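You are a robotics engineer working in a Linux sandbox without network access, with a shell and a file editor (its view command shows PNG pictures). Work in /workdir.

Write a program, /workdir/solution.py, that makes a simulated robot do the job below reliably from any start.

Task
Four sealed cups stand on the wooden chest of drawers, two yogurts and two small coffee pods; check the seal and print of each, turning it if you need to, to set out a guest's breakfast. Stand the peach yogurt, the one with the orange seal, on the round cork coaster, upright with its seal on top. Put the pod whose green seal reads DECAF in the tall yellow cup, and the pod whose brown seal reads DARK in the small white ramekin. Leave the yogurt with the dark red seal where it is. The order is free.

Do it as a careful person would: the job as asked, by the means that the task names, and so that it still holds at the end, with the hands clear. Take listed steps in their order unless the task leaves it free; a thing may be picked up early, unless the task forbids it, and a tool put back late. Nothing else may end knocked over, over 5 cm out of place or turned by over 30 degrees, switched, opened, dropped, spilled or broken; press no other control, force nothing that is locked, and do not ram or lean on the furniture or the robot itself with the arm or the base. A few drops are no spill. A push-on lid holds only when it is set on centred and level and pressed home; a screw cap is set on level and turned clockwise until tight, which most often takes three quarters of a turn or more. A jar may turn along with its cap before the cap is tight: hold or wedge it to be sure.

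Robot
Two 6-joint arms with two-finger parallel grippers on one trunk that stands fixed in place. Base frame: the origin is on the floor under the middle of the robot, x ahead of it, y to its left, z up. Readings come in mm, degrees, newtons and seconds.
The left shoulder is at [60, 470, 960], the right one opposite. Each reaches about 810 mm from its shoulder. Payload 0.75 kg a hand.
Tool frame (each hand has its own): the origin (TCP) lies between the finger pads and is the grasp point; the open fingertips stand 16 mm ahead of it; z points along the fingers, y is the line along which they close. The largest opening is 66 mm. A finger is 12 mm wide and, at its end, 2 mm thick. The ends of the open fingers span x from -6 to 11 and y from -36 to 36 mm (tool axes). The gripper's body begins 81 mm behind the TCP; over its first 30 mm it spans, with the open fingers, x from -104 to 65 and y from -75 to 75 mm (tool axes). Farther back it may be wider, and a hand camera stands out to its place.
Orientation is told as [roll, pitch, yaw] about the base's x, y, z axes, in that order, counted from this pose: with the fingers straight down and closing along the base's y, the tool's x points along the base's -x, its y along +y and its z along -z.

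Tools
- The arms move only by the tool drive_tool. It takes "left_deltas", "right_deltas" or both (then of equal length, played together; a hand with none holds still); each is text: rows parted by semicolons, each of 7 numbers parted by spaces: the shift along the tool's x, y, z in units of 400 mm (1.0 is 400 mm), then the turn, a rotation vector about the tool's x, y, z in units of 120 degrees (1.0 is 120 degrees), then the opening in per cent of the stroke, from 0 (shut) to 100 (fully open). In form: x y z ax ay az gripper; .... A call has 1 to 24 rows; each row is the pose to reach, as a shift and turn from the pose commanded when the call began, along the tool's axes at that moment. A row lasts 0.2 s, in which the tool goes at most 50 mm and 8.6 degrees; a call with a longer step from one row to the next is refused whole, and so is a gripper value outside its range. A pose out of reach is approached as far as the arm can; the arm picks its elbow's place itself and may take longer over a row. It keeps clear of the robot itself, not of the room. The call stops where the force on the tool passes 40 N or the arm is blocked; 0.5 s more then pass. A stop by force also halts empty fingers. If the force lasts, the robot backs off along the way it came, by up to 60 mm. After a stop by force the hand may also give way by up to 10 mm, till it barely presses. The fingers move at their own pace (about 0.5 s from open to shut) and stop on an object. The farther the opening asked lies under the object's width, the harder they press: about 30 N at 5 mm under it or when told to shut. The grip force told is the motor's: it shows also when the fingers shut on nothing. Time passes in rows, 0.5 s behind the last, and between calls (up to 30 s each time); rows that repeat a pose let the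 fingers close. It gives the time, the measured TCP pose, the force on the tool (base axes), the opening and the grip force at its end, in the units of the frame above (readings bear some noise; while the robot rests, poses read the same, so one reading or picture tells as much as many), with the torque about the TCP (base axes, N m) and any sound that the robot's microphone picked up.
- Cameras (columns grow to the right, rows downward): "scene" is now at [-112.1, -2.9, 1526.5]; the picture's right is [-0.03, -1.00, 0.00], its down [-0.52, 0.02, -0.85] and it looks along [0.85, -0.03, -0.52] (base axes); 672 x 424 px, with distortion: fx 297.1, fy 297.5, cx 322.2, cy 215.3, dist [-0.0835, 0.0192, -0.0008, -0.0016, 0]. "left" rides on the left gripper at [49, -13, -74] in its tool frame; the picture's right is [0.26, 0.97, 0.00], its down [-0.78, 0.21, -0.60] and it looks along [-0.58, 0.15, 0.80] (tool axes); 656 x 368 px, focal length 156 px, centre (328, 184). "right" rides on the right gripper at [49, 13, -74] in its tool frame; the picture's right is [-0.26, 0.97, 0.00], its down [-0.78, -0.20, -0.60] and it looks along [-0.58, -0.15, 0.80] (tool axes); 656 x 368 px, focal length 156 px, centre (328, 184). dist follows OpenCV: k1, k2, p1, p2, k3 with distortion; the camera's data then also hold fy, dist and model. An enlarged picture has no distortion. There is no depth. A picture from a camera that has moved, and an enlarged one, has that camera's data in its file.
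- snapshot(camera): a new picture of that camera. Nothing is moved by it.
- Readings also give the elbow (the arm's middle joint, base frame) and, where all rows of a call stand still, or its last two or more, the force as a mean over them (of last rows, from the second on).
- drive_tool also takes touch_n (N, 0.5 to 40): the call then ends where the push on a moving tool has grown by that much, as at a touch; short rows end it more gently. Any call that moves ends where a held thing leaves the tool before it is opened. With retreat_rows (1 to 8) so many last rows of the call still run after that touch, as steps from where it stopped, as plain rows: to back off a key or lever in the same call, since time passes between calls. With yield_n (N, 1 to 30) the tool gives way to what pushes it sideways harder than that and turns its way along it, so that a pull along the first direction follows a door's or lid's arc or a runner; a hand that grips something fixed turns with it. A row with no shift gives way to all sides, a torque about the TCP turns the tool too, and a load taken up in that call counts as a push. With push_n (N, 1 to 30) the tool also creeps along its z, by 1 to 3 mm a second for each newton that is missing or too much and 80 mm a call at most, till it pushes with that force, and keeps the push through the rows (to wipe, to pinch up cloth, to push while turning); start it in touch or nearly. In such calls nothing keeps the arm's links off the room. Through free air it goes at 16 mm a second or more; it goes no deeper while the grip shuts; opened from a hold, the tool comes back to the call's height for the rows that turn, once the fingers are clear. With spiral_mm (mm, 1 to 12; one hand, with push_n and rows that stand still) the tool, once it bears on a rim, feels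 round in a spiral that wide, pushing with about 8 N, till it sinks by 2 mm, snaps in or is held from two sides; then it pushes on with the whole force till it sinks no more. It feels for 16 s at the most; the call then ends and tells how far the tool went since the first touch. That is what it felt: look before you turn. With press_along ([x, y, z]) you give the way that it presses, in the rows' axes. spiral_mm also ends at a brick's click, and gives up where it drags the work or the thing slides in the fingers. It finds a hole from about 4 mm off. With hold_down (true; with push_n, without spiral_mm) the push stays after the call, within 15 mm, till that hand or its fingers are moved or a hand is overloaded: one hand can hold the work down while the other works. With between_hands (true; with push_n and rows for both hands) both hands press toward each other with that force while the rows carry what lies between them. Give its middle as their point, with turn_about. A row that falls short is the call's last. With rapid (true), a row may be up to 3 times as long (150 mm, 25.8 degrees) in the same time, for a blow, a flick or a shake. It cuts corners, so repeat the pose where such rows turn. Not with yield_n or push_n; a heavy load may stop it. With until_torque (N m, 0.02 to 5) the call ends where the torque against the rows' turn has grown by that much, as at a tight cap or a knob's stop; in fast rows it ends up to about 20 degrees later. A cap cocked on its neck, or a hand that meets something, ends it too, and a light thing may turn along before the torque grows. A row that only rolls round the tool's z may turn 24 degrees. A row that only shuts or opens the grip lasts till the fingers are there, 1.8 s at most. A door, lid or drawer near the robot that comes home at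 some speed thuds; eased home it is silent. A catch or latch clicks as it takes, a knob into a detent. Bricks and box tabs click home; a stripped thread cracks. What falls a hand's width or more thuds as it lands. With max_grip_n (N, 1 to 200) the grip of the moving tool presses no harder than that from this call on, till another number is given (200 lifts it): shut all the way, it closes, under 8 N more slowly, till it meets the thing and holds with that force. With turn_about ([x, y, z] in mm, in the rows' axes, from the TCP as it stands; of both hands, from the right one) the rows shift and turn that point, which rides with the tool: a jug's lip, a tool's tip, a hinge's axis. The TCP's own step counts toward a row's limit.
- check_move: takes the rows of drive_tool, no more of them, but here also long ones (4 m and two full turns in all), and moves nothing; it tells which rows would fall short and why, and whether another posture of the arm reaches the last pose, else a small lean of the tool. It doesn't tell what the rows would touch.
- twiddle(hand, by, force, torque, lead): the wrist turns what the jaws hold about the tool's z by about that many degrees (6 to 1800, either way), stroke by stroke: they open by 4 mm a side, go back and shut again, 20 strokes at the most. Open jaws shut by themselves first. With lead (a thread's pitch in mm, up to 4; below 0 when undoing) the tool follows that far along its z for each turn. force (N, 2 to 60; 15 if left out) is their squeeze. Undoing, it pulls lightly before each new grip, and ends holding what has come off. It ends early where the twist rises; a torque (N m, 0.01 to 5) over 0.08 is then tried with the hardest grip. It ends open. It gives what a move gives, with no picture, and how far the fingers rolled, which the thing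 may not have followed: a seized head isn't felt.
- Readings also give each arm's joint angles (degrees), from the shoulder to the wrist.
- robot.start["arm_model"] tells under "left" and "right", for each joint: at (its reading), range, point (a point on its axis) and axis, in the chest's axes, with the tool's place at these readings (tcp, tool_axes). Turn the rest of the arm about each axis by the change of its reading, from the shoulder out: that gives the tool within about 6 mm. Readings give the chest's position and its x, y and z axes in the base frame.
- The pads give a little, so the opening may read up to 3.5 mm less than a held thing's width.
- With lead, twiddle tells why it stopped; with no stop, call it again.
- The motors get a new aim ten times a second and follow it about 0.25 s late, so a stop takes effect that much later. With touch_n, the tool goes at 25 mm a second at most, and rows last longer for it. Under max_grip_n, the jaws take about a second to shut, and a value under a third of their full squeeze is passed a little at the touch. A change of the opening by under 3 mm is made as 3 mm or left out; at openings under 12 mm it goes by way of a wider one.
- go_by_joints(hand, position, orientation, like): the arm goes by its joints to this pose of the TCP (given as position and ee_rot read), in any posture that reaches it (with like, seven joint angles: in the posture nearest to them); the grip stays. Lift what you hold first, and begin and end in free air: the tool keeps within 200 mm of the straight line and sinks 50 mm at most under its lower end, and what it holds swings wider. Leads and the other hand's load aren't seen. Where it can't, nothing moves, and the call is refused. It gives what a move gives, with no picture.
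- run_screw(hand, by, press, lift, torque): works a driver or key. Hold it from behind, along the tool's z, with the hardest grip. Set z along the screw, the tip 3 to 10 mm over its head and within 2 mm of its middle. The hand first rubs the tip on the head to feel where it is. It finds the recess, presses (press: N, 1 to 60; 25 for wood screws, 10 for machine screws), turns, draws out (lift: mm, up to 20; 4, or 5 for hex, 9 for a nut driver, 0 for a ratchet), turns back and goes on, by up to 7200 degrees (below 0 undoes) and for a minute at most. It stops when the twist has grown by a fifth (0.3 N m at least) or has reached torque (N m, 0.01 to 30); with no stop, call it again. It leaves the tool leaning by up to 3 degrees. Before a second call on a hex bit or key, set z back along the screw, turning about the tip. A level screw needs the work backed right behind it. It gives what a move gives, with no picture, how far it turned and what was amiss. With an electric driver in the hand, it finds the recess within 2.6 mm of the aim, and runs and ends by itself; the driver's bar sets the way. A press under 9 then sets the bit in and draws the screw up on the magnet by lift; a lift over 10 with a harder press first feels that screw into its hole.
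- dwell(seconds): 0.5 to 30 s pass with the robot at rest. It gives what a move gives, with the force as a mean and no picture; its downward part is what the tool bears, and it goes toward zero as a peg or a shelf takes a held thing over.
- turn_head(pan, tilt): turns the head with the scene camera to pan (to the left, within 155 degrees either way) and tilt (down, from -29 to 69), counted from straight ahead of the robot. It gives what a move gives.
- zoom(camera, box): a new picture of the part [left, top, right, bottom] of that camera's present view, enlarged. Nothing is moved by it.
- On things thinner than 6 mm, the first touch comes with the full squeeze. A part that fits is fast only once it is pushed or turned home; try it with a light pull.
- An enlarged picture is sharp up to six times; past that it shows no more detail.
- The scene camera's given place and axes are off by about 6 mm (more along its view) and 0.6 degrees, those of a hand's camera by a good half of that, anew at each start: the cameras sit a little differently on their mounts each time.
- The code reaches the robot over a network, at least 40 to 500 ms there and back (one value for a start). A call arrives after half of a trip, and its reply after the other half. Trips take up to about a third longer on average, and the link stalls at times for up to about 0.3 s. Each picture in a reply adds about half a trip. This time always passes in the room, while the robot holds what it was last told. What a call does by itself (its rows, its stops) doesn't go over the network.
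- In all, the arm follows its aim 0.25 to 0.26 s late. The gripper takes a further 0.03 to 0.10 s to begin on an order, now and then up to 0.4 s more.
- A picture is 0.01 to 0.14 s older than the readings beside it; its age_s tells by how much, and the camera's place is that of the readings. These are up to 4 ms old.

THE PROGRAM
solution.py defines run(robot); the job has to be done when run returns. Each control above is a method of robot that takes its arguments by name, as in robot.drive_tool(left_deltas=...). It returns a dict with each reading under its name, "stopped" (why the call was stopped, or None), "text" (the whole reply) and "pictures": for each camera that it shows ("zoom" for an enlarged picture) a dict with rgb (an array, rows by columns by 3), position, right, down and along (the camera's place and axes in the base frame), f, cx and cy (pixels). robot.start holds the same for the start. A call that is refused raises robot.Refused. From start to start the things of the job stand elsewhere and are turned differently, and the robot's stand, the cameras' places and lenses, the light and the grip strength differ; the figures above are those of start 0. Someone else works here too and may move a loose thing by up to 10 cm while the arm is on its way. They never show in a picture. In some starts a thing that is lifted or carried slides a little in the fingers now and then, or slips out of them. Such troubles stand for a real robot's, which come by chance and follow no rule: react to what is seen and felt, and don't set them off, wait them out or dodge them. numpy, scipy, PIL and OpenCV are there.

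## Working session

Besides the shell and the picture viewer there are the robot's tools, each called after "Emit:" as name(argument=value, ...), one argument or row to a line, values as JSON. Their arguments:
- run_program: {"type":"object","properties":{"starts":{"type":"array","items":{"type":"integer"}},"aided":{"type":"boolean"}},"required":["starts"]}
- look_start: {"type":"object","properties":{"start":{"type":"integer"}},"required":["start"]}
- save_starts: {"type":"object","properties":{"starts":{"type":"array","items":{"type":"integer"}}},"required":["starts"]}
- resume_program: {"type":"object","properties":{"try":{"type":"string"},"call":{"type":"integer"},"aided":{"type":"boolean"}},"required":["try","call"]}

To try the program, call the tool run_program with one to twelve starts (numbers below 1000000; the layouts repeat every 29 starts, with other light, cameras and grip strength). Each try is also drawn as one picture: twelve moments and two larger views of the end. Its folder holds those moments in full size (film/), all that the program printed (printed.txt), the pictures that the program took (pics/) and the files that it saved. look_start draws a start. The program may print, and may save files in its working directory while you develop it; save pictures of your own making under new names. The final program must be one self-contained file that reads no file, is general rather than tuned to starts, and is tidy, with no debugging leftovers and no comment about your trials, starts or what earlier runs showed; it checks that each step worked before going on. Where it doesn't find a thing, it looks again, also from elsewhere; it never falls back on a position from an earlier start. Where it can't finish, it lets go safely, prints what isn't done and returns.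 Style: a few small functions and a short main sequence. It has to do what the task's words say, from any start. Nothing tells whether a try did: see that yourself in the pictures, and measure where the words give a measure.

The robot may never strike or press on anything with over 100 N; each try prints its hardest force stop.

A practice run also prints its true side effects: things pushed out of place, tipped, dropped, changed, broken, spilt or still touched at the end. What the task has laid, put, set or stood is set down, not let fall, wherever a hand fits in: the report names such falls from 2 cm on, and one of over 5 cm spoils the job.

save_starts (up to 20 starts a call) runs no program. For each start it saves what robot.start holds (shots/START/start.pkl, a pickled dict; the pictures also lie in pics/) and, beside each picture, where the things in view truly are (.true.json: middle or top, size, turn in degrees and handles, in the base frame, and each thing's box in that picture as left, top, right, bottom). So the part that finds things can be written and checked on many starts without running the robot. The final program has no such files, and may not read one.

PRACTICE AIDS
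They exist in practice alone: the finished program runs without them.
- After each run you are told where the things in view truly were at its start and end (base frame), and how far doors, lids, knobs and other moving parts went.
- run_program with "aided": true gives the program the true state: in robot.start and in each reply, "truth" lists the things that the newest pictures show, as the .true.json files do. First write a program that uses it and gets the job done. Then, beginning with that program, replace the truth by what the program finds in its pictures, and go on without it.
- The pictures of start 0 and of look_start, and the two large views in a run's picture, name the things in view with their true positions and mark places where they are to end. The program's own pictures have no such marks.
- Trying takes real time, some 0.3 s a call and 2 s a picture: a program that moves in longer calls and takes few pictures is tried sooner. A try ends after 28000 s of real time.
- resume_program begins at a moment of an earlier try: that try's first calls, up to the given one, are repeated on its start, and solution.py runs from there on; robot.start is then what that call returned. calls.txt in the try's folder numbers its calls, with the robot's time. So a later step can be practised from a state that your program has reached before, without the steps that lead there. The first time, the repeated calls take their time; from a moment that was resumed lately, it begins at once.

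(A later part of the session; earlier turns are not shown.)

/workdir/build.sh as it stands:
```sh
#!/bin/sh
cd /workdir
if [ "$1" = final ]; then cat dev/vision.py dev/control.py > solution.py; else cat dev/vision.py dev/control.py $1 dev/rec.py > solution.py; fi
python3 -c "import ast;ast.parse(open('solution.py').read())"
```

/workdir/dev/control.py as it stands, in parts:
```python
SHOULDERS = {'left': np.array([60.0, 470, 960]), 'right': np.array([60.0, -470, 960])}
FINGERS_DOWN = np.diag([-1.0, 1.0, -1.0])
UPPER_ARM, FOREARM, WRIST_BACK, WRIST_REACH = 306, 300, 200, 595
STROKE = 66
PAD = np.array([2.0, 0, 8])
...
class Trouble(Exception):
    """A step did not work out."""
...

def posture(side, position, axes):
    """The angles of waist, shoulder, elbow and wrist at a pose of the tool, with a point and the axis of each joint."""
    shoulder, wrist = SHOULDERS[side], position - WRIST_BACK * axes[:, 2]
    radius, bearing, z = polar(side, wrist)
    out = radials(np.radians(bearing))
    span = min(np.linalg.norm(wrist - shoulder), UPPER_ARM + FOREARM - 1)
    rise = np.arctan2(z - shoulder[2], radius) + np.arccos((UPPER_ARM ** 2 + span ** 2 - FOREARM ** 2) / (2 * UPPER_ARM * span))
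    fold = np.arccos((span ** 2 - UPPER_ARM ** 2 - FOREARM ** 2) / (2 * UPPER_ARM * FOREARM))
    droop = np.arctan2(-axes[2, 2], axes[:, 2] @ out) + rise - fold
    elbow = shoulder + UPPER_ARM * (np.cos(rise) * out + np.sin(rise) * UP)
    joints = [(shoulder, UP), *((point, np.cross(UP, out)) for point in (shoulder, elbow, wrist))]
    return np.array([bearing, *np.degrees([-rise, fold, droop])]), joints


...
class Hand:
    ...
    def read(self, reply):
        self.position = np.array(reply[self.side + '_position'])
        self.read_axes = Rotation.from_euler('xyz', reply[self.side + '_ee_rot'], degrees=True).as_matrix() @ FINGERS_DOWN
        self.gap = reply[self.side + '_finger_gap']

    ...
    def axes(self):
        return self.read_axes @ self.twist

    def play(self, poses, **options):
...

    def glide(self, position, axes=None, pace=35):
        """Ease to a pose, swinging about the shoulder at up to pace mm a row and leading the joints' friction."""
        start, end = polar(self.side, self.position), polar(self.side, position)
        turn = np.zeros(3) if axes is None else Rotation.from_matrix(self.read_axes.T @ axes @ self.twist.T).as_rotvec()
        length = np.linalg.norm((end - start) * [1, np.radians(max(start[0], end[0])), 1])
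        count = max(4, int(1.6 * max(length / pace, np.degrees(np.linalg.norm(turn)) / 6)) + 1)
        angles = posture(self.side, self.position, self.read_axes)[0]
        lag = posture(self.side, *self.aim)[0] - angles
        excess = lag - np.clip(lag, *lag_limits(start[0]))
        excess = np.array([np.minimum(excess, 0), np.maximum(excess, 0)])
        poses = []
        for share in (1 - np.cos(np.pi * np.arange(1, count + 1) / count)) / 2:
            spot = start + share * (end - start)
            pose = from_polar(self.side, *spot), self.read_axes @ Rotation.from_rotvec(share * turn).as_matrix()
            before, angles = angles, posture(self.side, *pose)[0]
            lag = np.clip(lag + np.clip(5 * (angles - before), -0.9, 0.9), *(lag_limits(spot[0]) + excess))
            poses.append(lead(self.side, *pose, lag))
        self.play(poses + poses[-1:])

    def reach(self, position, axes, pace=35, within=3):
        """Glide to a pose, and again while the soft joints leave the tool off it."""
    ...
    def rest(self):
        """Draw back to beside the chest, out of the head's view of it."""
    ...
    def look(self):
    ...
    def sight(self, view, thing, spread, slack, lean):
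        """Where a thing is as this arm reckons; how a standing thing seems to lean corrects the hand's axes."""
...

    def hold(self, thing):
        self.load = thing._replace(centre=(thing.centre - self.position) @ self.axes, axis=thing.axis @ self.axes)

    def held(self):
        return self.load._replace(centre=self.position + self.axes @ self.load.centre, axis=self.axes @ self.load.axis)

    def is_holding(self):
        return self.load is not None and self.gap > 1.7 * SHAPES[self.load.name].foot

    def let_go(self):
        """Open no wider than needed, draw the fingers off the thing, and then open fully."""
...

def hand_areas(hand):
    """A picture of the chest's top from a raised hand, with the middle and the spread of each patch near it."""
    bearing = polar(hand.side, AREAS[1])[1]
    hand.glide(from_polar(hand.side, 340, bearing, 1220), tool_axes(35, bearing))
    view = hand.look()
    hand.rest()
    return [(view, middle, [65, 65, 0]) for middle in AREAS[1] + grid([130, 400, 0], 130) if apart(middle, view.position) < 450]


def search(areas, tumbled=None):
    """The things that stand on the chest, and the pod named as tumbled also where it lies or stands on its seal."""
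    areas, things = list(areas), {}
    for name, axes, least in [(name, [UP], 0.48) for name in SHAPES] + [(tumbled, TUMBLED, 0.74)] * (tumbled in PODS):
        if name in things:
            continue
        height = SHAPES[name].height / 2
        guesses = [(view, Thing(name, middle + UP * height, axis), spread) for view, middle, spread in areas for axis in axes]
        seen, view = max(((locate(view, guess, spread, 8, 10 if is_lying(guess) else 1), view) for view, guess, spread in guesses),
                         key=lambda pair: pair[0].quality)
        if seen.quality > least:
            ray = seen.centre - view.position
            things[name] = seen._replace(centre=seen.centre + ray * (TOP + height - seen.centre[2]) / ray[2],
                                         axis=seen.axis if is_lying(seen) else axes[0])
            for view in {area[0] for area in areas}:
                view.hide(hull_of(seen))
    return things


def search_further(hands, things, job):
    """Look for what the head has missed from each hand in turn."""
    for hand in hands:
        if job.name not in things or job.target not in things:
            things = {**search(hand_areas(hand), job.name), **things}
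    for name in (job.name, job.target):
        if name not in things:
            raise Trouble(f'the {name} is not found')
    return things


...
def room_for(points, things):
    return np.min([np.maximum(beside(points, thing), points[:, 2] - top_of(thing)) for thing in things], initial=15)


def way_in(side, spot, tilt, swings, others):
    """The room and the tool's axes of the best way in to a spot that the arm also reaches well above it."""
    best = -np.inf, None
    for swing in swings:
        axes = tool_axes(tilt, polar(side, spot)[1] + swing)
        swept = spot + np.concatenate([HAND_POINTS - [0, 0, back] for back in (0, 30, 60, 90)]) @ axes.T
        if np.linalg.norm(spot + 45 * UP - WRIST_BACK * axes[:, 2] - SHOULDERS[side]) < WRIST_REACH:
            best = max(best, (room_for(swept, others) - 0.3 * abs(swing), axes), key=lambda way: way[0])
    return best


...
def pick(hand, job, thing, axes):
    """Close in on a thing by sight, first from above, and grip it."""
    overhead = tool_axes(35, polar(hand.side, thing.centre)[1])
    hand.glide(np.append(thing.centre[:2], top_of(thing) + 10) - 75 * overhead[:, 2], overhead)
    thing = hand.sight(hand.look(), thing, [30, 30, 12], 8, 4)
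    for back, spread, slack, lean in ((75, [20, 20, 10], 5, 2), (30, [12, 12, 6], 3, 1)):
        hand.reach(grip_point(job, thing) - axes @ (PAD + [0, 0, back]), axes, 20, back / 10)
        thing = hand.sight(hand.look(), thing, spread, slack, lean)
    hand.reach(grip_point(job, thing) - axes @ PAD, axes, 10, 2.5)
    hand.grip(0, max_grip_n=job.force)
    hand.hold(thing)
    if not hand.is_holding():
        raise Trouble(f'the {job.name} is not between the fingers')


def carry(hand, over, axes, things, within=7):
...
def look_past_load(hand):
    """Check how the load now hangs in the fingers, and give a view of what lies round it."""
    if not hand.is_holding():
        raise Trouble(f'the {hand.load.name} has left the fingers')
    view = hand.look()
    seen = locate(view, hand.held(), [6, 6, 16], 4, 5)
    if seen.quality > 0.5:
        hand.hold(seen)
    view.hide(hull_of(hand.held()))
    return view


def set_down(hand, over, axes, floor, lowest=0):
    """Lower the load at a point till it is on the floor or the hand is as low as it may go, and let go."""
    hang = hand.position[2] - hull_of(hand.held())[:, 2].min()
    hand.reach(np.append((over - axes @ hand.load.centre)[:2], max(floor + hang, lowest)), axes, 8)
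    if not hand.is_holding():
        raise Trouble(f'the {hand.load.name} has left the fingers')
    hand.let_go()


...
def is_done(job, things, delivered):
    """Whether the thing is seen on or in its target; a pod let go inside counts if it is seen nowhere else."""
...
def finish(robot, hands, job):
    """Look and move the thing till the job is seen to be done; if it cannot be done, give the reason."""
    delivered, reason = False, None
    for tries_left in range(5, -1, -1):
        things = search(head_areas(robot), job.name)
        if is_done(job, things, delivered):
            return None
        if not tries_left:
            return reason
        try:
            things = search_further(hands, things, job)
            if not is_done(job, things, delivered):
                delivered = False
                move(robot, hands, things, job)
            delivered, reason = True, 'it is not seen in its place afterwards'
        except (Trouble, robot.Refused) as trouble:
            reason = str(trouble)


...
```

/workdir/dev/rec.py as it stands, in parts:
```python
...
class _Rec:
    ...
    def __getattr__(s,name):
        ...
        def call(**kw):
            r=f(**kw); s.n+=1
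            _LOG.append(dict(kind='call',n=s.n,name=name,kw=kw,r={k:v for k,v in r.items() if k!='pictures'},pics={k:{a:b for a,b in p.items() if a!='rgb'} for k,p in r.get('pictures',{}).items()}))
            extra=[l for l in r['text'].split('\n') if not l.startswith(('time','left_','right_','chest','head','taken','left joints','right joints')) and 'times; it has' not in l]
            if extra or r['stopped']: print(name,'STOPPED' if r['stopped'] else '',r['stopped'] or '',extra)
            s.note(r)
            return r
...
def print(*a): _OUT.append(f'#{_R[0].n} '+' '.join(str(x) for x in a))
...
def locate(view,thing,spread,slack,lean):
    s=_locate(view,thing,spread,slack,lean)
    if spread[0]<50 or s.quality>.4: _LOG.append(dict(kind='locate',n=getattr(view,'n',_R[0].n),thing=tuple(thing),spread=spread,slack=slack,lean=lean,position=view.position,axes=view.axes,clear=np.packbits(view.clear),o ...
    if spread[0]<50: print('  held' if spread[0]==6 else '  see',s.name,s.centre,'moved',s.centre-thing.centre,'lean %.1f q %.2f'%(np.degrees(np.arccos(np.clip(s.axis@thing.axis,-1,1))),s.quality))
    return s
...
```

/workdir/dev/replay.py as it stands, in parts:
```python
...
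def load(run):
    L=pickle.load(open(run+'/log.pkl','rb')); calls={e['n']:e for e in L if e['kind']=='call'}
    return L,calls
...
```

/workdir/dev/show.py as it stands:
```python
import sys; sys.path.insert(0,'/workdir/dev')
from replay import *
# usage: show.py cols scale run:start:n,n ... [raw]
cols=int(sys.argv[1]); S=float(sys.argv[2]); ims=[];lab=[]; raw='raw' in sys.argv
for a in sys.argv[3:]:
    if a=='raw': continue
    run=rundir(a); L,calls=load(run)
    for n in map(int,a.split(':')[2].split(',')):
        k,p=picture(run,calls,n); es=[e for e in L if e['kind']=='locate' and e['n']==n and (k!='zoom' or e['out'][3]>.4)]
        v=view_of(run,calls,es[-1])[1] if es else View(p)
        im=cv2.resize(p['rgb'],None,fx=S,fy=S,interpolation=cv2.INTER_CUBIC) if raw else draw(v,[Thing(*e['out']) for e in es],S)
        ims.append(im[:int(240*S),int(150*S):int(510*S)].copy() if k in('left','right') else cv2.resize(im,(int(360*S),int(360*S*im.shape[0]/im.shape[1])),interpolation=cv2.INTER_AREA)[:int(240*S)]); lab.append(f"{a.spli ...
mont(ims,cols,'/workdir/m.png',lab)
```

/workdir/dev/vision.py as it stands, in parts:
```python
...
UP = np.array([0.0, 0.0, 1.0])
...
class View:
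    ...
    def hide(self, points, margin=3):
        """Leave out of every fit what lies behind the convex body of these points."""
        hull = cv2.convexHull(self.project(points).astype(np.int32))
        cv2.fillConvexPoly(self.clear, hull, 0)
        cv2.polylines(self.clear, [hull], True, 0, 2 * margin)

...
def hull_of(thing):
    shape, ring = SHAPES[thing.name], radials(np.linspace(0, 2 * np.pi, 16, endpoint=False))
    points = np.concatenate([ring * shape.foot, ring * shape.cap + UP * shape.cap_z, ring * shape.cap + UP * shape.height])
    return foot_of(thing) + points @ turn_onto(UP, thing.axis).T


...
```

```bash
cd /workdir && cp dev/control.py dev/control_v3.py && python3 - <<'E'
s=open('dev/control.py').read()
def rep(a,b):
    global s
    assert s.count(a)==1,(s.count(a),a)
    s=s.replace(a,b)
rep("UPPER_ARM, FOREARM, WRIST_BACK, WRIST_REACH = 306, 300, 200, 595\n","UPPER_ARM, FOREARM, WRIST_BACK = 306, 300, 200\nSTRETCHED, FULL_SPAN = 530, 595\n")
rep('''def posture(side, position, axes):''','''def span_at(side, position, axes):
    """How far the wrist is from the shoulder at a pose of the tool."""
    return np.linalg.norm(position - WRIST_BACK * axes[:, 2] - SHOULDERS[side])


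def posture(side, position, axes):''')
rep("span = min(np.linalg.norm(wrist - shoulder), UPPER_ARM + FOREARM - 1)","span = min(span_at(side, position, axes), UPPER_ARM + FOREARM - 1)")
rep('''    def glide(self, position, axes=None, pace=35):
        """Ease to a pose, swinging about the shoulder at up to pace mm a row and leading the joints' friction."""
''','''    def path(self, position, axes, pace):
        """Commands that ease to a pose at up to pace mm a row, swing about the shoulder and lead the joints' friction."""
''')
rep('''        self.play(poses + poses[-1:])

''','''        return poses + poses[-1:]

    def glide(self, position, axes=None, pace=35):
        """Go to a pose; a stretched arm reads its own friction as a large force, so it goes on after such a stop."""
        for tries_left in range(7, -1, -1):
            try:
                return self.play(self.path(position, axes, pace))
            except Trouble:
                if not tries_left or span_at(self.side, self.position, self.read_axes) < STRETCHED:
                    raise

''')
rep('''    def hold(self, thing):
        self.load = thing._replace(centre=(thing.centre - self.position) @ self.axes, axis=thing.axis @ self.axes)
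''','''    def hold(self, thing):
        """Note how a thing rides with the tool, midway between the fingers."""
        self.load = thing._replace(centre=(thing.centre - self.position) @ self.axes * [1, 0, 1], axis=thing.axis @ self.axes)
''')
rep('''def hand_areas(hand):
    """A picture of the chest's top from a raised hand, with the middle and the spread of each patch near it."""
''','''def hand_areas(hand, known):
    """A picture from a raised hand less the known things, with the middle and the spread of each patch near it."""
''')
rep('''    hand.rest()
    return [(view,''','''    hand.rest()
    for seen in [locate(view, thing, [45, 45, 0], 8, 3) for thing in known]:
        view.hide(hull_of(seen))
    return [(view,''')
rep('''def search(areas, tumbled=None):
    """The things that stand on the chest, and the pod named as tumbled also where it lies or stands on its seal."""
    areas, things = list(areas), {}
''','''def search(areas, tumbled=None, known=()):
    """The things that stand on the chest, and the pod named as tumbled also where it lies or stands on its seal."""
    areas, things = list(areas), dict(known)
''')
rep('''            things = {**search(hand_areas(hand), job.name), **things}
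    for name in (job.name, job.target):
        if name not in things:
            raise Trouble(f'the {name} is not found')
    return things
''','''            things = search(hand_areas(hand, things.values()), job.name, things)
    return things
''')
rep('''        if np.linalg.norm(spot + 45 * UP - WRIST_BACK * axes[:, 2] - SHOULDERS[side]) < WRIST_REACH:
            best = max(best, (room_for(swept, others) - 0.3 * abs(swing), axes), key=lambda way: way[0])
''','''        span = span_at(side, spot + 45 * UP, axes)
        if span < FULL_SPAN:
            room = room_for(swept, others) - 0.3 * abs(swing) - 0.15 * max(0, span - STRETCHED)
            best = max(best, (room, axes), key=lambda way: way[0])
''')
rep("thing = hand.sight(hand.look(), thing, [30, 30, 12], 8, 4)","thing = hand.sight(hand.look(), thing, [40, 40, 12], 8, 4)")
rep('''    """Check how the load now hangs in the fingers, and give a view of what lies round it."""''','''    """Check how far the load has slid down in the fingers, and give a view of what lies round it."""''')
rep('''    view = hand.look()
    seen = locate(view, hand.held(), [6, 6, 16], 4, 5)
    if seen.quality > 0.5:
        hand.hold(seen)
    view.hide(hull_of(hand.held()))
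''','''    view, load = hand.look(), hand.held()
    seen = locate(view, load, [0, 0, 16], 3, 5)
    if seen.quality > 0.45:
        hand.hold(seen._replace(centre=np.append(load.centre[:2], seen.centre[2])))
    view.hide(hull_of(hand.held()))
''')
rep('''    if not hand.is_holding():
        raise Trouble(f'the {hand.load.name} has left the fingers')
    hand.let_go()
''','''    hand.let_go()
''')
rep('''            things = search_further(hands, things, job)
            if not is_done(job, things, delivered):
''','''            things = search_further(hands, things, job)
            for name in (job.name, job.target):
                if name not in things:
                    return f'the {name} is not found'
            if not is_done(job, things, delivered):
''')
open('dev/control.py','w').write(s)
r=open('dev/rec.py').read()
r=r.replace("'  held' if spread[0]==6","'  held' if spread[0]==0")
r=r.replace("extra=[l for l in r['text'].split('\\n') if not l.startswith((","extra=[l for l in r['text'].split('\\n') if not l.startswith(('stops so far',")
r=r.replace("if extra or r['stopped']: print(name,'STOPPED' if r['stopped'] else '',r['stopped'] or '',extra)","if extra or r['stopped']: print('NOTE',name,'STOPPED' if r['stopped'] else '',(r['stopped'] or '')[:70],[e for e in extra if not e.startswith('stopped')])")
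open('dev/rec.py','w').write(r)
E
./build.sh; cat dev/replay.py; cat dev/t1.py | head -30; ls dev
```

```text
import sys,os,json,glob; sys.path.insert(0,'/workdir/dev')
import pickle,numpy as np,cv2
from vision import *
from mont import mont
from t1 import draw
def rundir(a):
    a=a.split(':'); return glob.glob(f'/workdir/runs/{int(a[0]):03d}_start'+(a[1] if len(a)>1 else '*'))[0]
def load(run):
    L=pickle.load(open(run+'/log.pkl','rb')); calls={e['n']:e for e in L if e['kind']=='call'}
    return L,calls
def picture(run,calls,n):
    (k,p),=calls[n]['pics'].items(); p=dict(p)
    files=sorted([f for f in glob.glob(run+'/pics/*.png') if not os.path.basename(f).startswith('000')],key=lambda f:int(os.path.basename(f).split('_')[0]))
    order=[m for m,c in calls.items() if c['pics']]
    f=files[order.index(n)-len(order)]; assert f.endswith(k+'.png'),(f,k)
    p['rgb']=cv2.imread(f)[...,::-1].copy(); return k,p
def view_of(run,calls,e):
    k,p=picture(run,calls,e['n']); v=View(p,e['position'],e['axes']); v.clear=np.unpackbits(e['clear'])[:v.clear.size].reshape(v.clear.shape).copy(); return k,v
if __name__=='__main__':
    run=rundir(sys.argv[1]); L,calls=load(run)
    sel=eval(sys.argv[2]) if len(sys.argv)>2 else None
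    ims=[];lab=[]
    for n,c in calls.items():
        if not c['pics']: continue
        k,p=picture(run,calls,n)
        if (sel is None and k in('scene','zoom')) or (sel is not None and n not in sel): continue
        es=[e for e in L if e['kind']=='locate' and e['n']==n]
        v=view_of(run,calls,es[-1])[1] if es else View(p)
        im=draw(v,[Thing(*e['out']) for e in es if k!='zoom' or e['out'][3]>.4],1.3)
        ims.append(im[:300,190:660].copy() if k in('left','right') and len(sys.argv)<5 else im); lab.append(f"{n} "+' '.join(f"{e['out'][0][:3]}{e['out'][3]:.2f}" for e in es if k!='zoom' or e['out'][3]>.4))
    cols=int(sys.argv[3]) if len(sys.argv)>3 else 4
    mont(ims,cols,'/workdir/m.png',lab,min(1,1700/cols/max(i.shape[1] for i in ims)))
import sys,os; sys.path.insert(0,'/workdir/dev')
from vision import *
from mont import mont
NM=dict(decaf='decaf',dark='dark',peach='peach',cherry='cherry',cup='yellow',ramekin='ramekin',coaster='cork')
def draw(view,items,S=1.5):
    im=cv2.resize(view.rgb.astype(np.uint8),None,fx=S,fy=S,interpolation=cv2.INTER_CUBIC)
    cs,_=cv2.findContours(cv2.resize(view.clear,None,fx=S,fy=S,interpolation=0),cv2.RETR_LIST,cv2.CHAIN_APPROX_SIMPLE); cv2.drawContours(im,cs,-1,(255,0,255),1)
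    for s in items:
        o=outline_of(view,s)
        if len(o.points)<3: continue
        e,_,seen,found=nearest_edges(view,o,1)
        for u,f in zip(view.project(o.points),found): cv2.circle(im,(int(S*u[0]),int(S*u[1])),1,(0,255,255) if f else (255,0,0),-1)
    return im
a1.py
a2.py
a3.py
a4.py
a5.py
control.py
control_v1.py
control_v2.py
control_v3.py
e1.py
evalh.py
evals.py
exp1.py
joint.py
lagplot.py
lags.py
lib.py
mont.py
motion.py
quals.sh
rec.py
replay.py
show.py
t1.py
vision.py
vision_v1.py
vision_v2.py
```

Emit:
run_program(
  starts=[18,25,24,23,11,26],
  aided=true,
)

```text
start 18: the program ran to its end; ended at 178 s after 99 calls; force stops 0; side effects: none; picture: runs/012_start18/film.png
truly, at the start (base frame, mm): peach yogurt cup middle [360.0, -20.0, 1033.0], turned 90.0 degrees; cork coaster middle [373.0, 80.0, 1004.0], turned 90.0 degrees; decaf coffee pod middle [341.0, 188.0, 1021.0], turned 112.0 degrees; yellow child cup middle [510.0, -54.0, 1043.0], turned 102.0 degrees; dark coffee pod middle [341.0, -206.0, 1021.0], turned 111.0 degrees; ramekin middle [370.0, -120.0, 1021.0], turned 90.0 degrees; pantry right door middle [305.0, 666.0, 1044.0], turned to 0.0 degrees (shut 0.0, open 100.0); cherry yogurt cup middle [500.0, -200.0, 1033.0], turned 90.0 degrees; blue napkin middle [528.0, -211.0, 1000.0], its own corners [[389.0, -69.0, 1001.0], [386.0, -340.0, 1001.0], [659.0, -348.0, 1002.0], [662.0, -77.0, 1002.0]], 100% lying open
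truly, at the end (base frame, mm): peach yogurt cup middle [370.0, 81.0, 1039.0], turned 96.0 degrees; cork coaster middle [373.0, 79.0, 1003.0], turned 89.0 degrees; yellow child cup middle [509.0, -57.0, 1043.0], turned 102.0 degrees; dark coffee pod middle [370.0, -119.0, 1026.0], turned 115.0 degrees; ramekin middle [370.0, -120.0, 1021.0], turned 90.0 degrees; pantry right door middle [305.0, 666.0, 1044.0], turned to 0.0 degrees (shut 0.0, open 100.0); cherry yogurt cup middle [500.0, -200.0, 1033.0], turned 90.0 degrees; blue napkin middle [528.0, -211.0, 1000.0], its own corners [[389.0, -69.0, 1001.0], [386.0, -340.0, 1001.0], [659.0, -348.0, 1002.0], [662.0, -77.0, 1002.0]], 100% lying open; orange napkin middle [528.0, 129.0, 1001.0], its own corners [[389.0, 271.0, 1001.0], [386.0, 0.0, 1001.0], [659.0, -8.0, 1001.0], [662.0, 263.0, 1001.0]], 100% lying open
truly, parts that move: pantry right door turns from 0 (shut) to 100 (open) degrees: 0 at the start, 0 to 0 on the way, 0 at the end; linen chest top drawer slides from 0 (shut) to 280 (open) mm: 0 at the start, 0 to 0 on the way, 0 at the end; linen chest second drawer slides from 0 (shut) to 280 (open) mm: -0 at the start, -0 to -0 on the way, -0 at the end

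start 25: the program ran to its end; ended at 176 s after 95 calls; force stops 0; side effects: none; picture: runs/012_start25/film.png
truly, at the start (base frame, mm): peach yogurt cup middle [360.0, 80.0, 1033.0], turned 90.0 degrees; cork coaster middle [373.0, 180.0, 1004.0], turned 90.0 degrees; decaf coffee pod middle [343.0, 336.0, 1021.0], turned -117.0 degrees; yellow child cup middle [588.0, 26.0, 1043.0], turned -76.0 degrees; dark coffee pod middle [353.0, -116.0, 1021.0], turned -54.0 degrees; ramekin middle [370.0, -20.0, 1021.0], turned 90.0 degrees; orange napkin middle [528.0, 229.0, 1001.0], its own corners [[389.0, 371.0, 1001.0], [386.0, 100.0, 1001.0], [659.0, 92.0, 1001.0], [662.0, 363.0, 1001.0]], 100% lying open; pantry right door middle [305.0, 766.0, 1044.0], turned to 0.0 degrees (shut 0.0, open 100.0); cherry yogurt cup middle [500.0, -100.0, 1033.0], turned 90.0 degrees
truly, at the end (base frame, mm): peach yogurt cup middle [374.0, 180.0, 1039.0], turned 88.0 degrees; cork coaster middle [373.0, 180.0, 1003.0], turned 90.0 degrees; yellow child cup middle [587.0, 25.0, 1043.0], turned -76.0 degrees; dark coffee pod middle [368.0, -18.0, 1026.0], turned -50.0 degrees; ramekin middle [369.0, -19.0, 1021.0], turned 90.0 degrees; orange napkin middle [528.0, 229.0, 1001.0], its own corners [[389.0, 370.0, 1001.0], [386.0, 100.0, 1001.0], [659.0, 92.0, 1001.0], [662.0, 363.0, 1001.0]], 100% lying open; cherry yogurt cup middle [500.0, -100.0, 1033.0], turned 90.0 degrees; pantry right door middle [305.0, 766.0, 1044.0], turned to 0.0 degrees (shut 0.0, open 100.0); blue napkin middle [528.0, -111.0, 1000.0], its own corners [[389.0, 31.0, 1001.0], [386.0, -240.0, 1001.0], [659.0, -248.0, 1002.0], [662.0, 23.0, 1002.0]], 100% lying open
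truly, parts that move: pantry right door turns from 0 (shut) to 100 (open) degrees: 0 at the start, 0 to 0 on the way, 0 at the end; linen chest top drawer slides from 0 (shut) to 280 (open) mm: 0 at the start, 0 to 0 on the way, 0 at the end; linen chest second drawer slides from 0 (shut) to 280 (open) mm: -0 at the start, -0 to -0 on the way, -0 at the end

start 24: the program ran to its end; ended at 171 s after 93 calls; force stops 0; side effects: none; picture: runs/012_start24/film.png
truly, at the start (base frame, mm): peach yogurt cup middle [360.0, 80.0, 1033.0], turned 90.0 degrees; cork coaster middle [373.0, 180.0, 1004.0], turned 90.0 degrees; decaf coffee pod middle [347.0, 379.0, 1021.0], turned 132.0 degrees; yellow child cup middle [598.0, 55.0, 1043.0], turned 115.0 degrees; dark coffee pod middle [360.0, -110.0, 1021.0], turned 90.0 degrees; ramekin middle [370.0, -20.0, 1021.0], turned 90.0 degrees; orange napkin middle [528.0, 229.0, 1001.0], its own corners [[389.0, 370.0, 1001.0], [386.0, 100.0, 1001.0], [659.0, 92.0, 1001.0], [662.0, 363.0, 1001.0]], 100% lying open; pantry right door middle [305.0, 766.0, 1044.0], turned to 0.0 degrees (shut 0.0, open 100.0); cherry yogurt cup middle [500.0, -100.0, 1033.0], turned 90.0 degrees
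truly, at the end (base frame, mm): peach yogurt cup middle [377.0, 181.0, 1039.0], turned 95.0 degrees; cork coaster middle [372.0, 180.0, 1003.0], turned 91.0 degrees; yellow child cup middle [601.0, 53.0, 1043.0], turned 114.0 degrees; dark coffee pod middle [369.0, -23.0, 1026.0], turned 98.0 degrees; ramekin middle [370.0, -20.0, 1021.0], turned 90.0 degrees; orange napkin middle [528.0, 229.0, 1001.0], its own corners [[389.0, 371.0, 1001.0], [386.0, 100.0, 1001.0], [659.0, 92.0, 1001.0], [662.0, 363.0, 1001.0]], 100% lying open; cherry yogurt cup middle [500.0, -100.0, 1033.0], turned 90.0 degrees; pantry right door middle [305.0, 766.0, 1044.0], turned to 0.0 degrees (shut 0.0, open 100.0); blue napkin middle [528.0, -111.0, 1000.0], its own corners [[389.0, 31.0, 1001.0], [386.0, -240.0, 1001.0], [659.0, -248.0, 1002.0], [662.0, 23.0, 1002.0]], 100% lying open
truly, parts that move: pantry right door turns from 0 (shut) to 100 (open) degrees: 0 at the start, 0 to 0 on the way, 0 at the end; linen chest top drawer slides from 0 (shut) to 280 (open) mm: 0 at the start, 0 to 0 on the way, 0 at the end; linen chest second drawer slides from 0 (shut) to 280 (open) mm: -0 at the start, -0 to -0 on the way, -0 at the end

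start 23: the program ran to its end; ended at 176 s after 94 calls; force stops 0; side effects: none; picture: runs/012_start23/film.png
truly, at the start (base frame, mm): peach yogurt cup middle [379.0, 52.0, 1033.0], turned 170.0 degrees; cork coaster middle [355.0, 161.0, 1003.0], turned -177.0 degrees; decaf coffee pod middle [340.0, 270.0, 1021.0], turned -142.0 degrees; yellow child cup middle [546.0, -5.0, 1043.0], turned 19.0 degrees; dark coffee pod middle [353.0, -206.0, 1021.0], turned 63.0 degrees; ramekin middle [370.0, -70.0, 1021.0], turned 90.0 degrees; orange napkin middle [528.0, 179.0, 1001.0], its own corners [[389.0, 321.0, 1001.0], [386.0, 50.0, 1000.0], [659.0, 42.0, 1001.0], [662.0, 313.0, 1001.0]], 100% lying open; pantry right door middle [305.0, 716.0, 1044.0], turned to 0.0 degrees (shut 0.0, open 100.0); cherry yogurt cup middle [500.0, -150.0, 1033.0], turned 90.0 degrees; blue napkin middle [528.0, -161.0, 1000.0], its own corners [[389.0, -19.0, 1001.0], [386.0, -290.0, 1001.0], [659.0, -298.0, 1002.0], [662.0, -27.0, 1002.0]], 100% lying open
truly, at the end (base frame, mm): peach yogurt cup middle [355.0, 161.0, 1039.0], turned 143.0 degrees; cork coaster middle [353.0, 160.0, 1003.0], turned -178.0 degrees; yellow child cup middle [547.0, -6.0, 1043.0], turned 20.0 degrees; dark coffee pod middle [374.0, -70.0, 1026.0], turned 68.0 degrees; ramekin middle [371.0, -71.0, 1021.0], turned 91.0 degrees; pantry right door middle [305.0, 716.0, 1044.0], turned to 0.0 degrees (shut 0.0, open 100.0); cherry yogurt cup middle [500.0, -150.0, 1033.0], turned 90.0 degrees; orange napkin middle [528.0, 179.0, 1001.0], its own corners [[389.0, 320.0, 1001.0], [386.0, 50.0, 1001.0], [659.0, 42.0, 1001.0], [662.0, 313.0, 1001.0]], 100% lying open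; blue napkin middle [528.0, -161.0, 1000.0], its own corners [[389.0, -19.0, 1001.0], [386.0, -290.0, 1001.0], [659.0, -298.0, 1002.0], [662.0, -27.0, 1002.0]], 100% lying open
truly, parts that move: pantry right door turns from 0 (shut) to 100 (open) degrees: 0 at the start, 0 to 0 on the way, 0 at the end; linen chest top drawer slides from 0 (shut) to 280 (open) mm: 0 at the start, 0 to 0 on the way, 0 at the end; linen chest second drawer slides from 0 (shut) to 280 (open) mm: -0 at the start, -0 to -0 on the way, -0 at the end

start 11: the program ran to its end; ended at 182 s after 92 calls; force stops 0; side effects: none; picture: runs/012_start11/film.png
truly, at the start (base frame, mm): peach yogurt cup middle [386.0, 74.0, 1033.0], turned -3.0 degrees; cork coaster middle [373.0, 180.0, 1004.0], turned 90.0 degrees; decaf coffee pod middle [353.0, 314.0, 1021.0], turned -70.0 degrees; yellow child cup middle [579.0, 34.0, 1043.0], turned 137.0 degrees; dark coffee pod middle [341.0, -149.0, 1021.0], turned 92.0 degrees; ramekin middle [371.0, -52.0, 1021.0], turned 137.0 degrees; orange napkin middle [528.0, 229.0, 1001.0], its own corners [[389.0, 371.0, 1001.0], [386.0, 100.0, 1000.0], [659.0, 92.0, 1001.0], [662.0, 363.0, 1001.0]], 100% lying open; pantry right door middle [305.0, 766.0, 1044.0], turned to 0.0 degrees (shut 0.0, open 100.0); cherry yogurt cup middle [500.0, -100.0, 1033.0], turned 90.0 degrees
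truly, at the end (base frame, mm): peach yogurt cup middle [376.0, 184.0, 1039.0], turned -16.0 degrees; cork coaster middle [373.0, 180.0, 1004.0], turned 91.0 degrees; yellow child cup middle [580.0, 34.0, 1043.0], turned 136.0 degrees; dark coffee pod middle [375.0, -53.0, 1026.0], turned 97.0 degrees; ramekin middle [373.0, -54.0, 1021.0], turned 138.0 degrees; orange napkin middle [528.0, 229.0, 1001.0], its own corners [[389.0, 370.0, 1001.0], [386.0, 100.0, 1001.0], [659.0, 92.0, 1001.0], [662.0, 363.0, 1001.0]], 100% lying open; cherry yogurt cup middle [500.0, -100.0, 1033.0], turned 90.0 degrees; blue napkin middle [528.0, -111.0, 1000.0], its own corners [[389.0, 30.0, 1001.0], [386.0, -240.0, 1001.0], [659.0, -248.0, 1002.0], [662.0, 23.0, 1002.0]], 100% lying open; pantry right door middle [305.0, 766.0, 1044.0], turned to 0.0 degrees (shut 0.0, open 100.0)
truly, parts that move: pantry right door turns from 0 (shut) to 100 (open) degrees: 0 at the start, 0 to 0 on the way, 0 at the end; linen chest top drawer slides from 0 (shut) to 280 (open) mm: 0 at the start, 0 to 0 on the way, 0 at the end; linen chest second drawer slides from 0 (shut) to 280 (open) mm: -0 at the start, -0 to -0 on the way, -0 at the end

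start 26: the program ran to its end; ended at 179 s after 91 calls; force stops 0; side effects: none; picture: runs/012_start26/film.png
truly, at the start (base frame, mm): peach yogurt cup middle [410.0, 78.0, 1033.0], turned 89.0 degrees; cork coaster middle [373.0, 180.0, 1004.0], turned 90.0 degrees; decaf coffee pod middle [347.0, 299.0, 1021.0], turned -82.0 degrees; yellow child cup middle [583.0, 43.0, 1043.0], turned -50.0 degrees; dark coffee pod middle [340.0, -185.0, 1021.0], turned 57.0 degrees; ramekin middle [388.0, -56.0, 1021.0], turned -5.0 degrees; orange napkin middle [528.0, 229.0, 1001.0], its own corners [[389.0, 371.0, 1001.0], [386.0, 100.0, 1001.0], [659.0, 92.0, 1001.0], [662.0, 363.0, 1001.0]], 100% lying open; pantry right door middle [305.0, 766.0, 1044.0], turned to 0.0 degrees (shut 0.0, open 100.0); cherry yogurt cup middle [500.0, -100.0, 1033.0], turned 90.0 degrees
truly, at the end (base frame, mm): peach yogurt cup middle [374.0, 177.0, 1039.0], turned 63.0 degrees; cork coaster middle [373.0, 179.0, 1004.0], turned 90.0 degrees; yellow child cup middle [581.0, 43.0, 1043.0], turned -49.0 degrees; dark coffee pod middle [389.0, -55.0, 1027.0], turned 67.0 degrees; ramekin middle [388.0, -56.0, 1021.0], turned -4.0 degrees; orange napkin middle [528.0, 229.0, 1001.0], its own corners [[389.0, 370.0, 1001.0], [386.0, 100.0, 1001.0], [659.0, 92.0, 1001.0], [662.0, 363.0, 1001.0]], 100% lying open; cherry yogurt cup middle [500.0, -100.0, 1033.0], turned 90.0 degrees; pantry right door middle [305.0, 766.0, 1044.0], turned to 0.0 degrees (shut 0.0, open 100.0); blue napkin middle [528.0, -111.0, 1000.0], its own corners [[389.0, 31.0, 1001.0], [386.0, -240.0, 1001.0], [659.0, -248.0, 1002.0], [662.0, 23.0, 1002.0]], 100% lying open
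truly, parts that move: pantry right door turns from 0 (shut) to 100 (open) degrees: 0 at the start, 0 to 0 on the way, 0 at the end; linen chest top drawer slides from 0 (shut) to 280 (open) mm: 0 at the start, 0 to 0 on the way, 0 at the end; linen chest second drawer slides from 0 (shut) to 280 (open) mm: -0 at the start, -0 to -0 on the way, -0 at the end
```

```bash
cd /workdir && for r in runs/012_*; do echo == $r; grep -E "PLAN|NOTE|TROUBLE|T decaf|T yellow" $r/out.txt | cut -c1-150 | tail -14; done; cat dev/quals.sh; dev/quals.sh runs/012*
```

```text
== runs/012_start11
#8 PLAN decaf left [[-55.0, -31.0], [-68.0, -41.0]]
#17         T decaf [346.0, 306.0, 1137.0] 1
#18         T decaf [553.0, 73.0, 1135.0] 12
#20         T decaf [578.0, 33.0, 1132.0] 12
#22         T decaf [582.0, 35.0, 1142.0] 13
#24         T decaf [584.0, 42.0, 1090.0] 13
#25         T decaf [585.0, 37.0, 1085.0] 13
#26         T decaf [583.0, 34.0, 1027.0] 1
#36 PLAN dark right [[-35.0, 50.0], [-35.0, 55.0]]
#65 PLAN peach left [[-55.0, -32.0], [-55.0, -45.0]]
== runs/012_start18
#9 PLAN decaf left [[-55.0, -46.0], [-68.0, -50.0]]
#20         T decaf [340.0, 187.0, 1132.0] 1
#21         T decaf [491.0, -26.0, 1130.0] 12
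#22         T decaf [490.0, -25.0, 1135.0] 13
#24         T decaf [512.0, -56.0, 1128.0] 12
#25         T decaf [512.0, -56.0, 1137.0] 13
#27         T decaf [512.0, -54.0, 1135.0] 13
#28         T decaf [511.0, -51.0, 1092.0] 13
#29         T decaf [510.0, -58.0, 1026.0] 1
#29         T yellow [509.0, -57.0, 1043.0] 1
#40 PLAN dark right [[-35.0, 42.0], [-35.0, 48.0]]
#69 PLAN peach left [[-55.0, -59.0], [-55.0, -52.0]]
== runs/012_start23
#8 PLAN decaf left [[-55.0, -35.0], [-68.0, -44.0]]
#18         T decaf [344.0, 275.0, 1136.0] 1
#19         T decaf [528.0, 13.0, 1135.0] 12
#21         T decaf [549.0, -4.0, 1136.0] 12
#23         T decaf [545.0, -2.0, 1138.0] 12
#24         T decaf [543.0, -5.0, 1085.0] 12
#25         T decaf [547.0, -9.0, 1026.0] 1
#35 PLAN dark right [[-35.0, 40.0], [-35.0, 51.0]]
#63 PLAN peach left [[-55.0, -22.0], [-55.0, -46.0]]
== runs/012_start24
#8 PLAN decaf left [[-55.0, -16.0], [-68.0, -37.0]]
#17         T decaf [348.0, 382.0, 1135.0] 0
#18         T decaf [570.0, 80.0, 1132.0] 12
#19         T decaf [574.0, 68.0, 1132.0] 12
#21         T decaf [599.0, 53.0, 1136.0] 12
#23         T decaf [599.0, 56.0, 1131.0] 11
#24         T decaf [599.0, 57.0, 1096.0] 13
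#25         T decaf [597.0, 56.0, 1091.0] 12
#26         T decaf [603.0, 52.0, 1026.0] 0
#26         T yellow [601.0, 53.0, 1043.0] 0
#36 PLAN dark right [[-35.0, 50.0], [-35.0, 55.0]]
#65 PLAN peach left [[-55.0, -42.0], [-55.0, -42.0]]
== runs/012_start25
#8 PLAN decaf left [[-55.0, -27.0], [-68.0, -42.0]]
#17         T decaf [342.0, 334.0, 1022.0] 0
#18         T decaf [344.0, 336.0, 1136.0] 1
#19         T decaf [547.0, 44.0, 1131.0] 12
#22         T decaf [596.0, 25.0, 1133.0] 12
#24         T decaf [589.0, 25.0, 1142.0] 13
#25         T decaf [589.0, 28.0, 1138.0] 12
#26         T decaf [589.0, 24.0, 1084.0] 12
#27         T decaf [590.0, 25.0, 1027.0] 1
#37 PLAN dark right [[-35.0, 52.0], [-35.0, 56.0]]
#68 PLAN peach left [[-55.0, -44.0], [-55.0, -45.0]]
== runs/012_start26
#8 PLAN decaf left [[-55.0, -31.0], [-68.0, -39.0]]
#17         T decaf [349.0, 300.0, 1135.0] 0
#18         T decaf [557.0, 62.0, 1134.0] 12
#20         T decaf [586.0, 43.0, 1135.0] 12
#22         T decaf [583.0, 43.0, 1143.0] 13
#23         T decaf [582.0, 45.0, 1139.0] 12
#24         T decaf [584.0, 42.0, 1086.0] 12
#25         T decaf [581.0, 41.0, 1026.0] 1
#25         T yellow [581.0, 43.0, 1043.0] 1
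#35 PLAN dark right [[-35.0, 44.0], [-35.0, 51.0]]
#63 PLAN peach left [[-55.0, -18.0], [-55.0, -43.0]]
#!/bin/sh
for d in "$@"; do echo "$(basename $d): $(grep -E '^#[0-9]+ +(see|held) ' $d/out.txt | awk '{printf "%s%s%s ", ($2=="held"?"h":""), substr($3,1,3), substr($NF,2)}')"; done
012_start11: dec.97 dec.83 dec.66 hdec.35 cup.86 hdec.32 cup.94 dar.95 dar.94 dar.81 hdar.64 ram.90 hdar.61 ram.92 pea.88 pea.88 pea.74 hpea.94 coa.94 hpea.95 coa.91 
012_start18: dec.96 dec.74 dec.79 hdec.21 cup.80 hdec.38 cup.00 dar.85 dar.85 dar.72 hdar.63 ram.89 hdar.64 ram.84 pea.80 pea.72 pea.72 hpea.83 coa.90 hpea.83 coa.90 
012_start23: dec.96 dec.90 dec.65 hdec.10 cup.87 hdec.27 cup.99 dar.95 dar.92 dar.80 hdar.72 ram.88 hdar.74 ram.89 pea.84 pea.84 pea.79 hpea.91 coa.57 hpea.91 coa.52 
012_start24: dec.98 dec.85 dec.74 hdec.45 cup.78 hdec.40 cup.90 dar.89 dar.89 dar.76 hdar.70 ram.89 hdar.72 ram.94 pea.85 pea.80 pea.84 hpea.81 coa.89 hpea.80 coa.97 
012_start25: dec.96 dec.73 dec.67 hdec.66 cup.77 hdec.44 cup.95 dar.95 dar.92 dar.83 hdar.66 ram.91 hdar.62 ram.94 pea.76 pea.80 pea.86 hpea.88 coa.71 hpea.90 coa.81 
012_start26: dec.97 dec.92 dec.83 hdec.48 cup.88 hdec.36 cup.92 dar.95 dar.98 dar.84 hdar.68 ram.90 hdar.65 ram.91 pea.90 pea.83 pea.73 hpea.88 coa.78 hpea.90 coa.00 
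```

View /workdir/runs/012_start18/film.png

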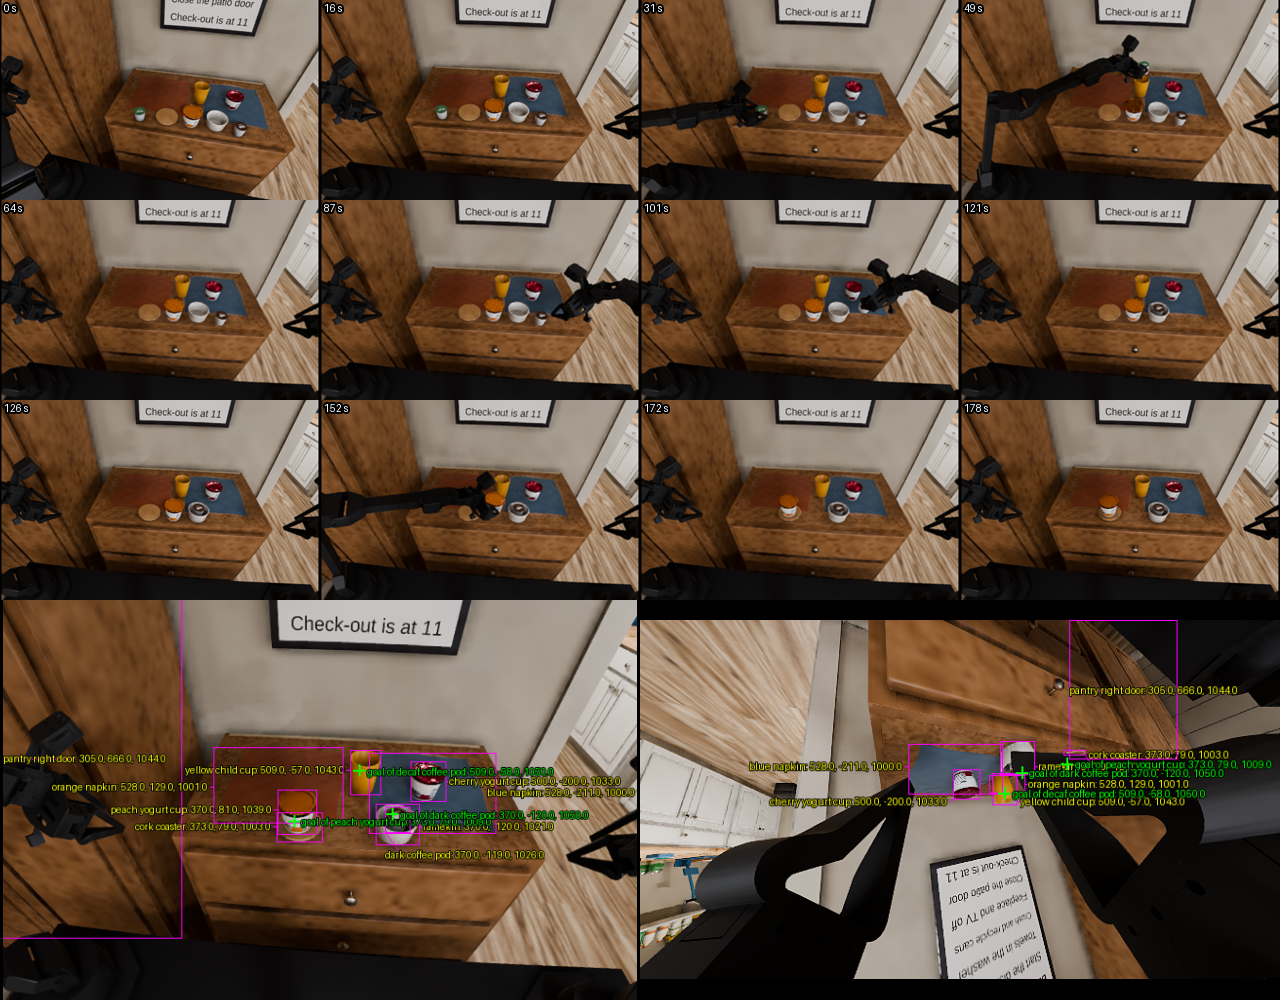

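```bash
cd /workdir && grep -E "held|see coaster" runs/012_start23/out.txt runs/012_start18/out.txt runs/012_start25/out.txt | cut -c1-150
```

```text
runs/012_start23/out.txt:#20   held decaf [ 528.6   19.7 1135.4] moved [-0.1  0.3 -4.8] lean 0.4 q 0.10
runs/012_start23/out.txt:#22   held decaf [ 549.2    2.2 1141.9] moved [-0.   0.   0.2] lean 1.0 q 0.27
runs/012_start23/out.txt:#46   held dark [ 367.3  -67.9 1092.7] moved [-0.4 -0.1  1. ] lean 3.5 q 0.72
runs/012_start23/out.txt:#48   held dark [ 369.5  -68.5 1092.6] moved [-0.4 -0.2  0.1] lean 0.3 q 0.74
runs/012_start23/out.txt:#76   held peach [ 351.5  168.4 1060. ] moved [-0.8  0.9  0.2] lean 1.8 q 0.91
runs/012_start23/out.txt:#76   see coaster [ 357.8  159.9 1007.9] moved [ 5.9 -5.3  9. ] lean 0.1 q 0.57
runs/012_start23/out.txt:#79   held peach [ 357.   160.6 1071.5] moved [-0.8  0.9  0.1] lean 0.1 q 0.91
runs/012_start23/out.txt:#79   see coaster [ 356.   159.2 1008.5] moved [-1.7 -0.7  0.6] lean 0.1 q 0.52
runs/012_start18/out.txt:#23   held decaf [ 489.4  -27.2 1153.8] moved [ 0.2  1.1 24.5] lean 3.8 q 0.21
runs/012_start18/out.txt:#26   held decaf [ 514.1  -56.2 1129.1] moved [ 2.4  1.9 -1.6] lean 2.2 q 0.38
runs/012_start18/out.txt:#52   held dark [ 370.5 -121.3 1087.6] moved [ 1.   2.  -1.6] lean 0.4 q 0.63
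runs/012_start18/out.txt:#54   held dark [ 372.1 -119.4 1089.9] moved [-1.2 -0.1  0.9] lean 1.1 q 0.64
runs/012_start18/out.txt:#83   held peach [ 375.2   77.4 1061.6] moved [0.4 0.2 0.1] lean 1.1 q 0.83
runs/012_start18/out.txt:#83   see coaster [375.5  77.1 997.9] moved [1.9 1.3 0.2] lean 0.2 q 0.90
runs/012_start18/out.txt:#85   held peach [ 376.    79.1 1061.3] moved [ 0.3  0.1 -0.1] lean 0.5 q 0.83
runs/012_start18/out.txt:#85   see coaster [374.9  77.2 998. ] moved [-0.5  0.1  0.2] lean 0.3 q 0.90
runs/012_start25/out.txt:#21   held decaf [ 548.1   53.8 1135.3] moved [-0.3  0.3  1.8] lean 3.7 q 0.66
runs/012_start25/out.txt:#23   held decaf [ 597.6   34.9 1137.3] moved [0.1 0.3 0.1] lean 0.0 q 0.44
runs/012_start25/out.txt:#51   held dark [ 368.6  -21.2 1088.3] moved [-0.1  0.3 -0.9] lean 0.5 q 0.66
runs/012_start25/out.txt:#53   held dark [ 370.9  -18.4 1089.7] moved [-0.4  0.1  0.1] lean 0.2 q 0.62
runs/012_start25/out.txt:#79   held peach [ 377.5  183.1 1065.2] moved [ 1.3 -0.3 -0. ] lean 2.0 q 0.88
runs/012_start25/out.txt:#79   see coaster [ 377.1  185.1 1006.7] moved [-0.2  1.7  2.7] lean 0.3 q 0.71
runs/012_start25/out.txt:#81   held peach [ 379.3  186.4 1070.6] moved [ 1.2 -0.5 -0.1] lean 0.4 q 0.90
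runs/012_start25/out.txt:#81   see coaster [ 377.5  184.8 1006.3] moved [ 0.6 -0.1 -0.3] lean 0.2 q 0.81
```

```bash
cd /workdir && python3 dev/show.py 3 1.5 12:23:20,22,76 12:18:23,26 12:23:79
```

```text
(no output)
```

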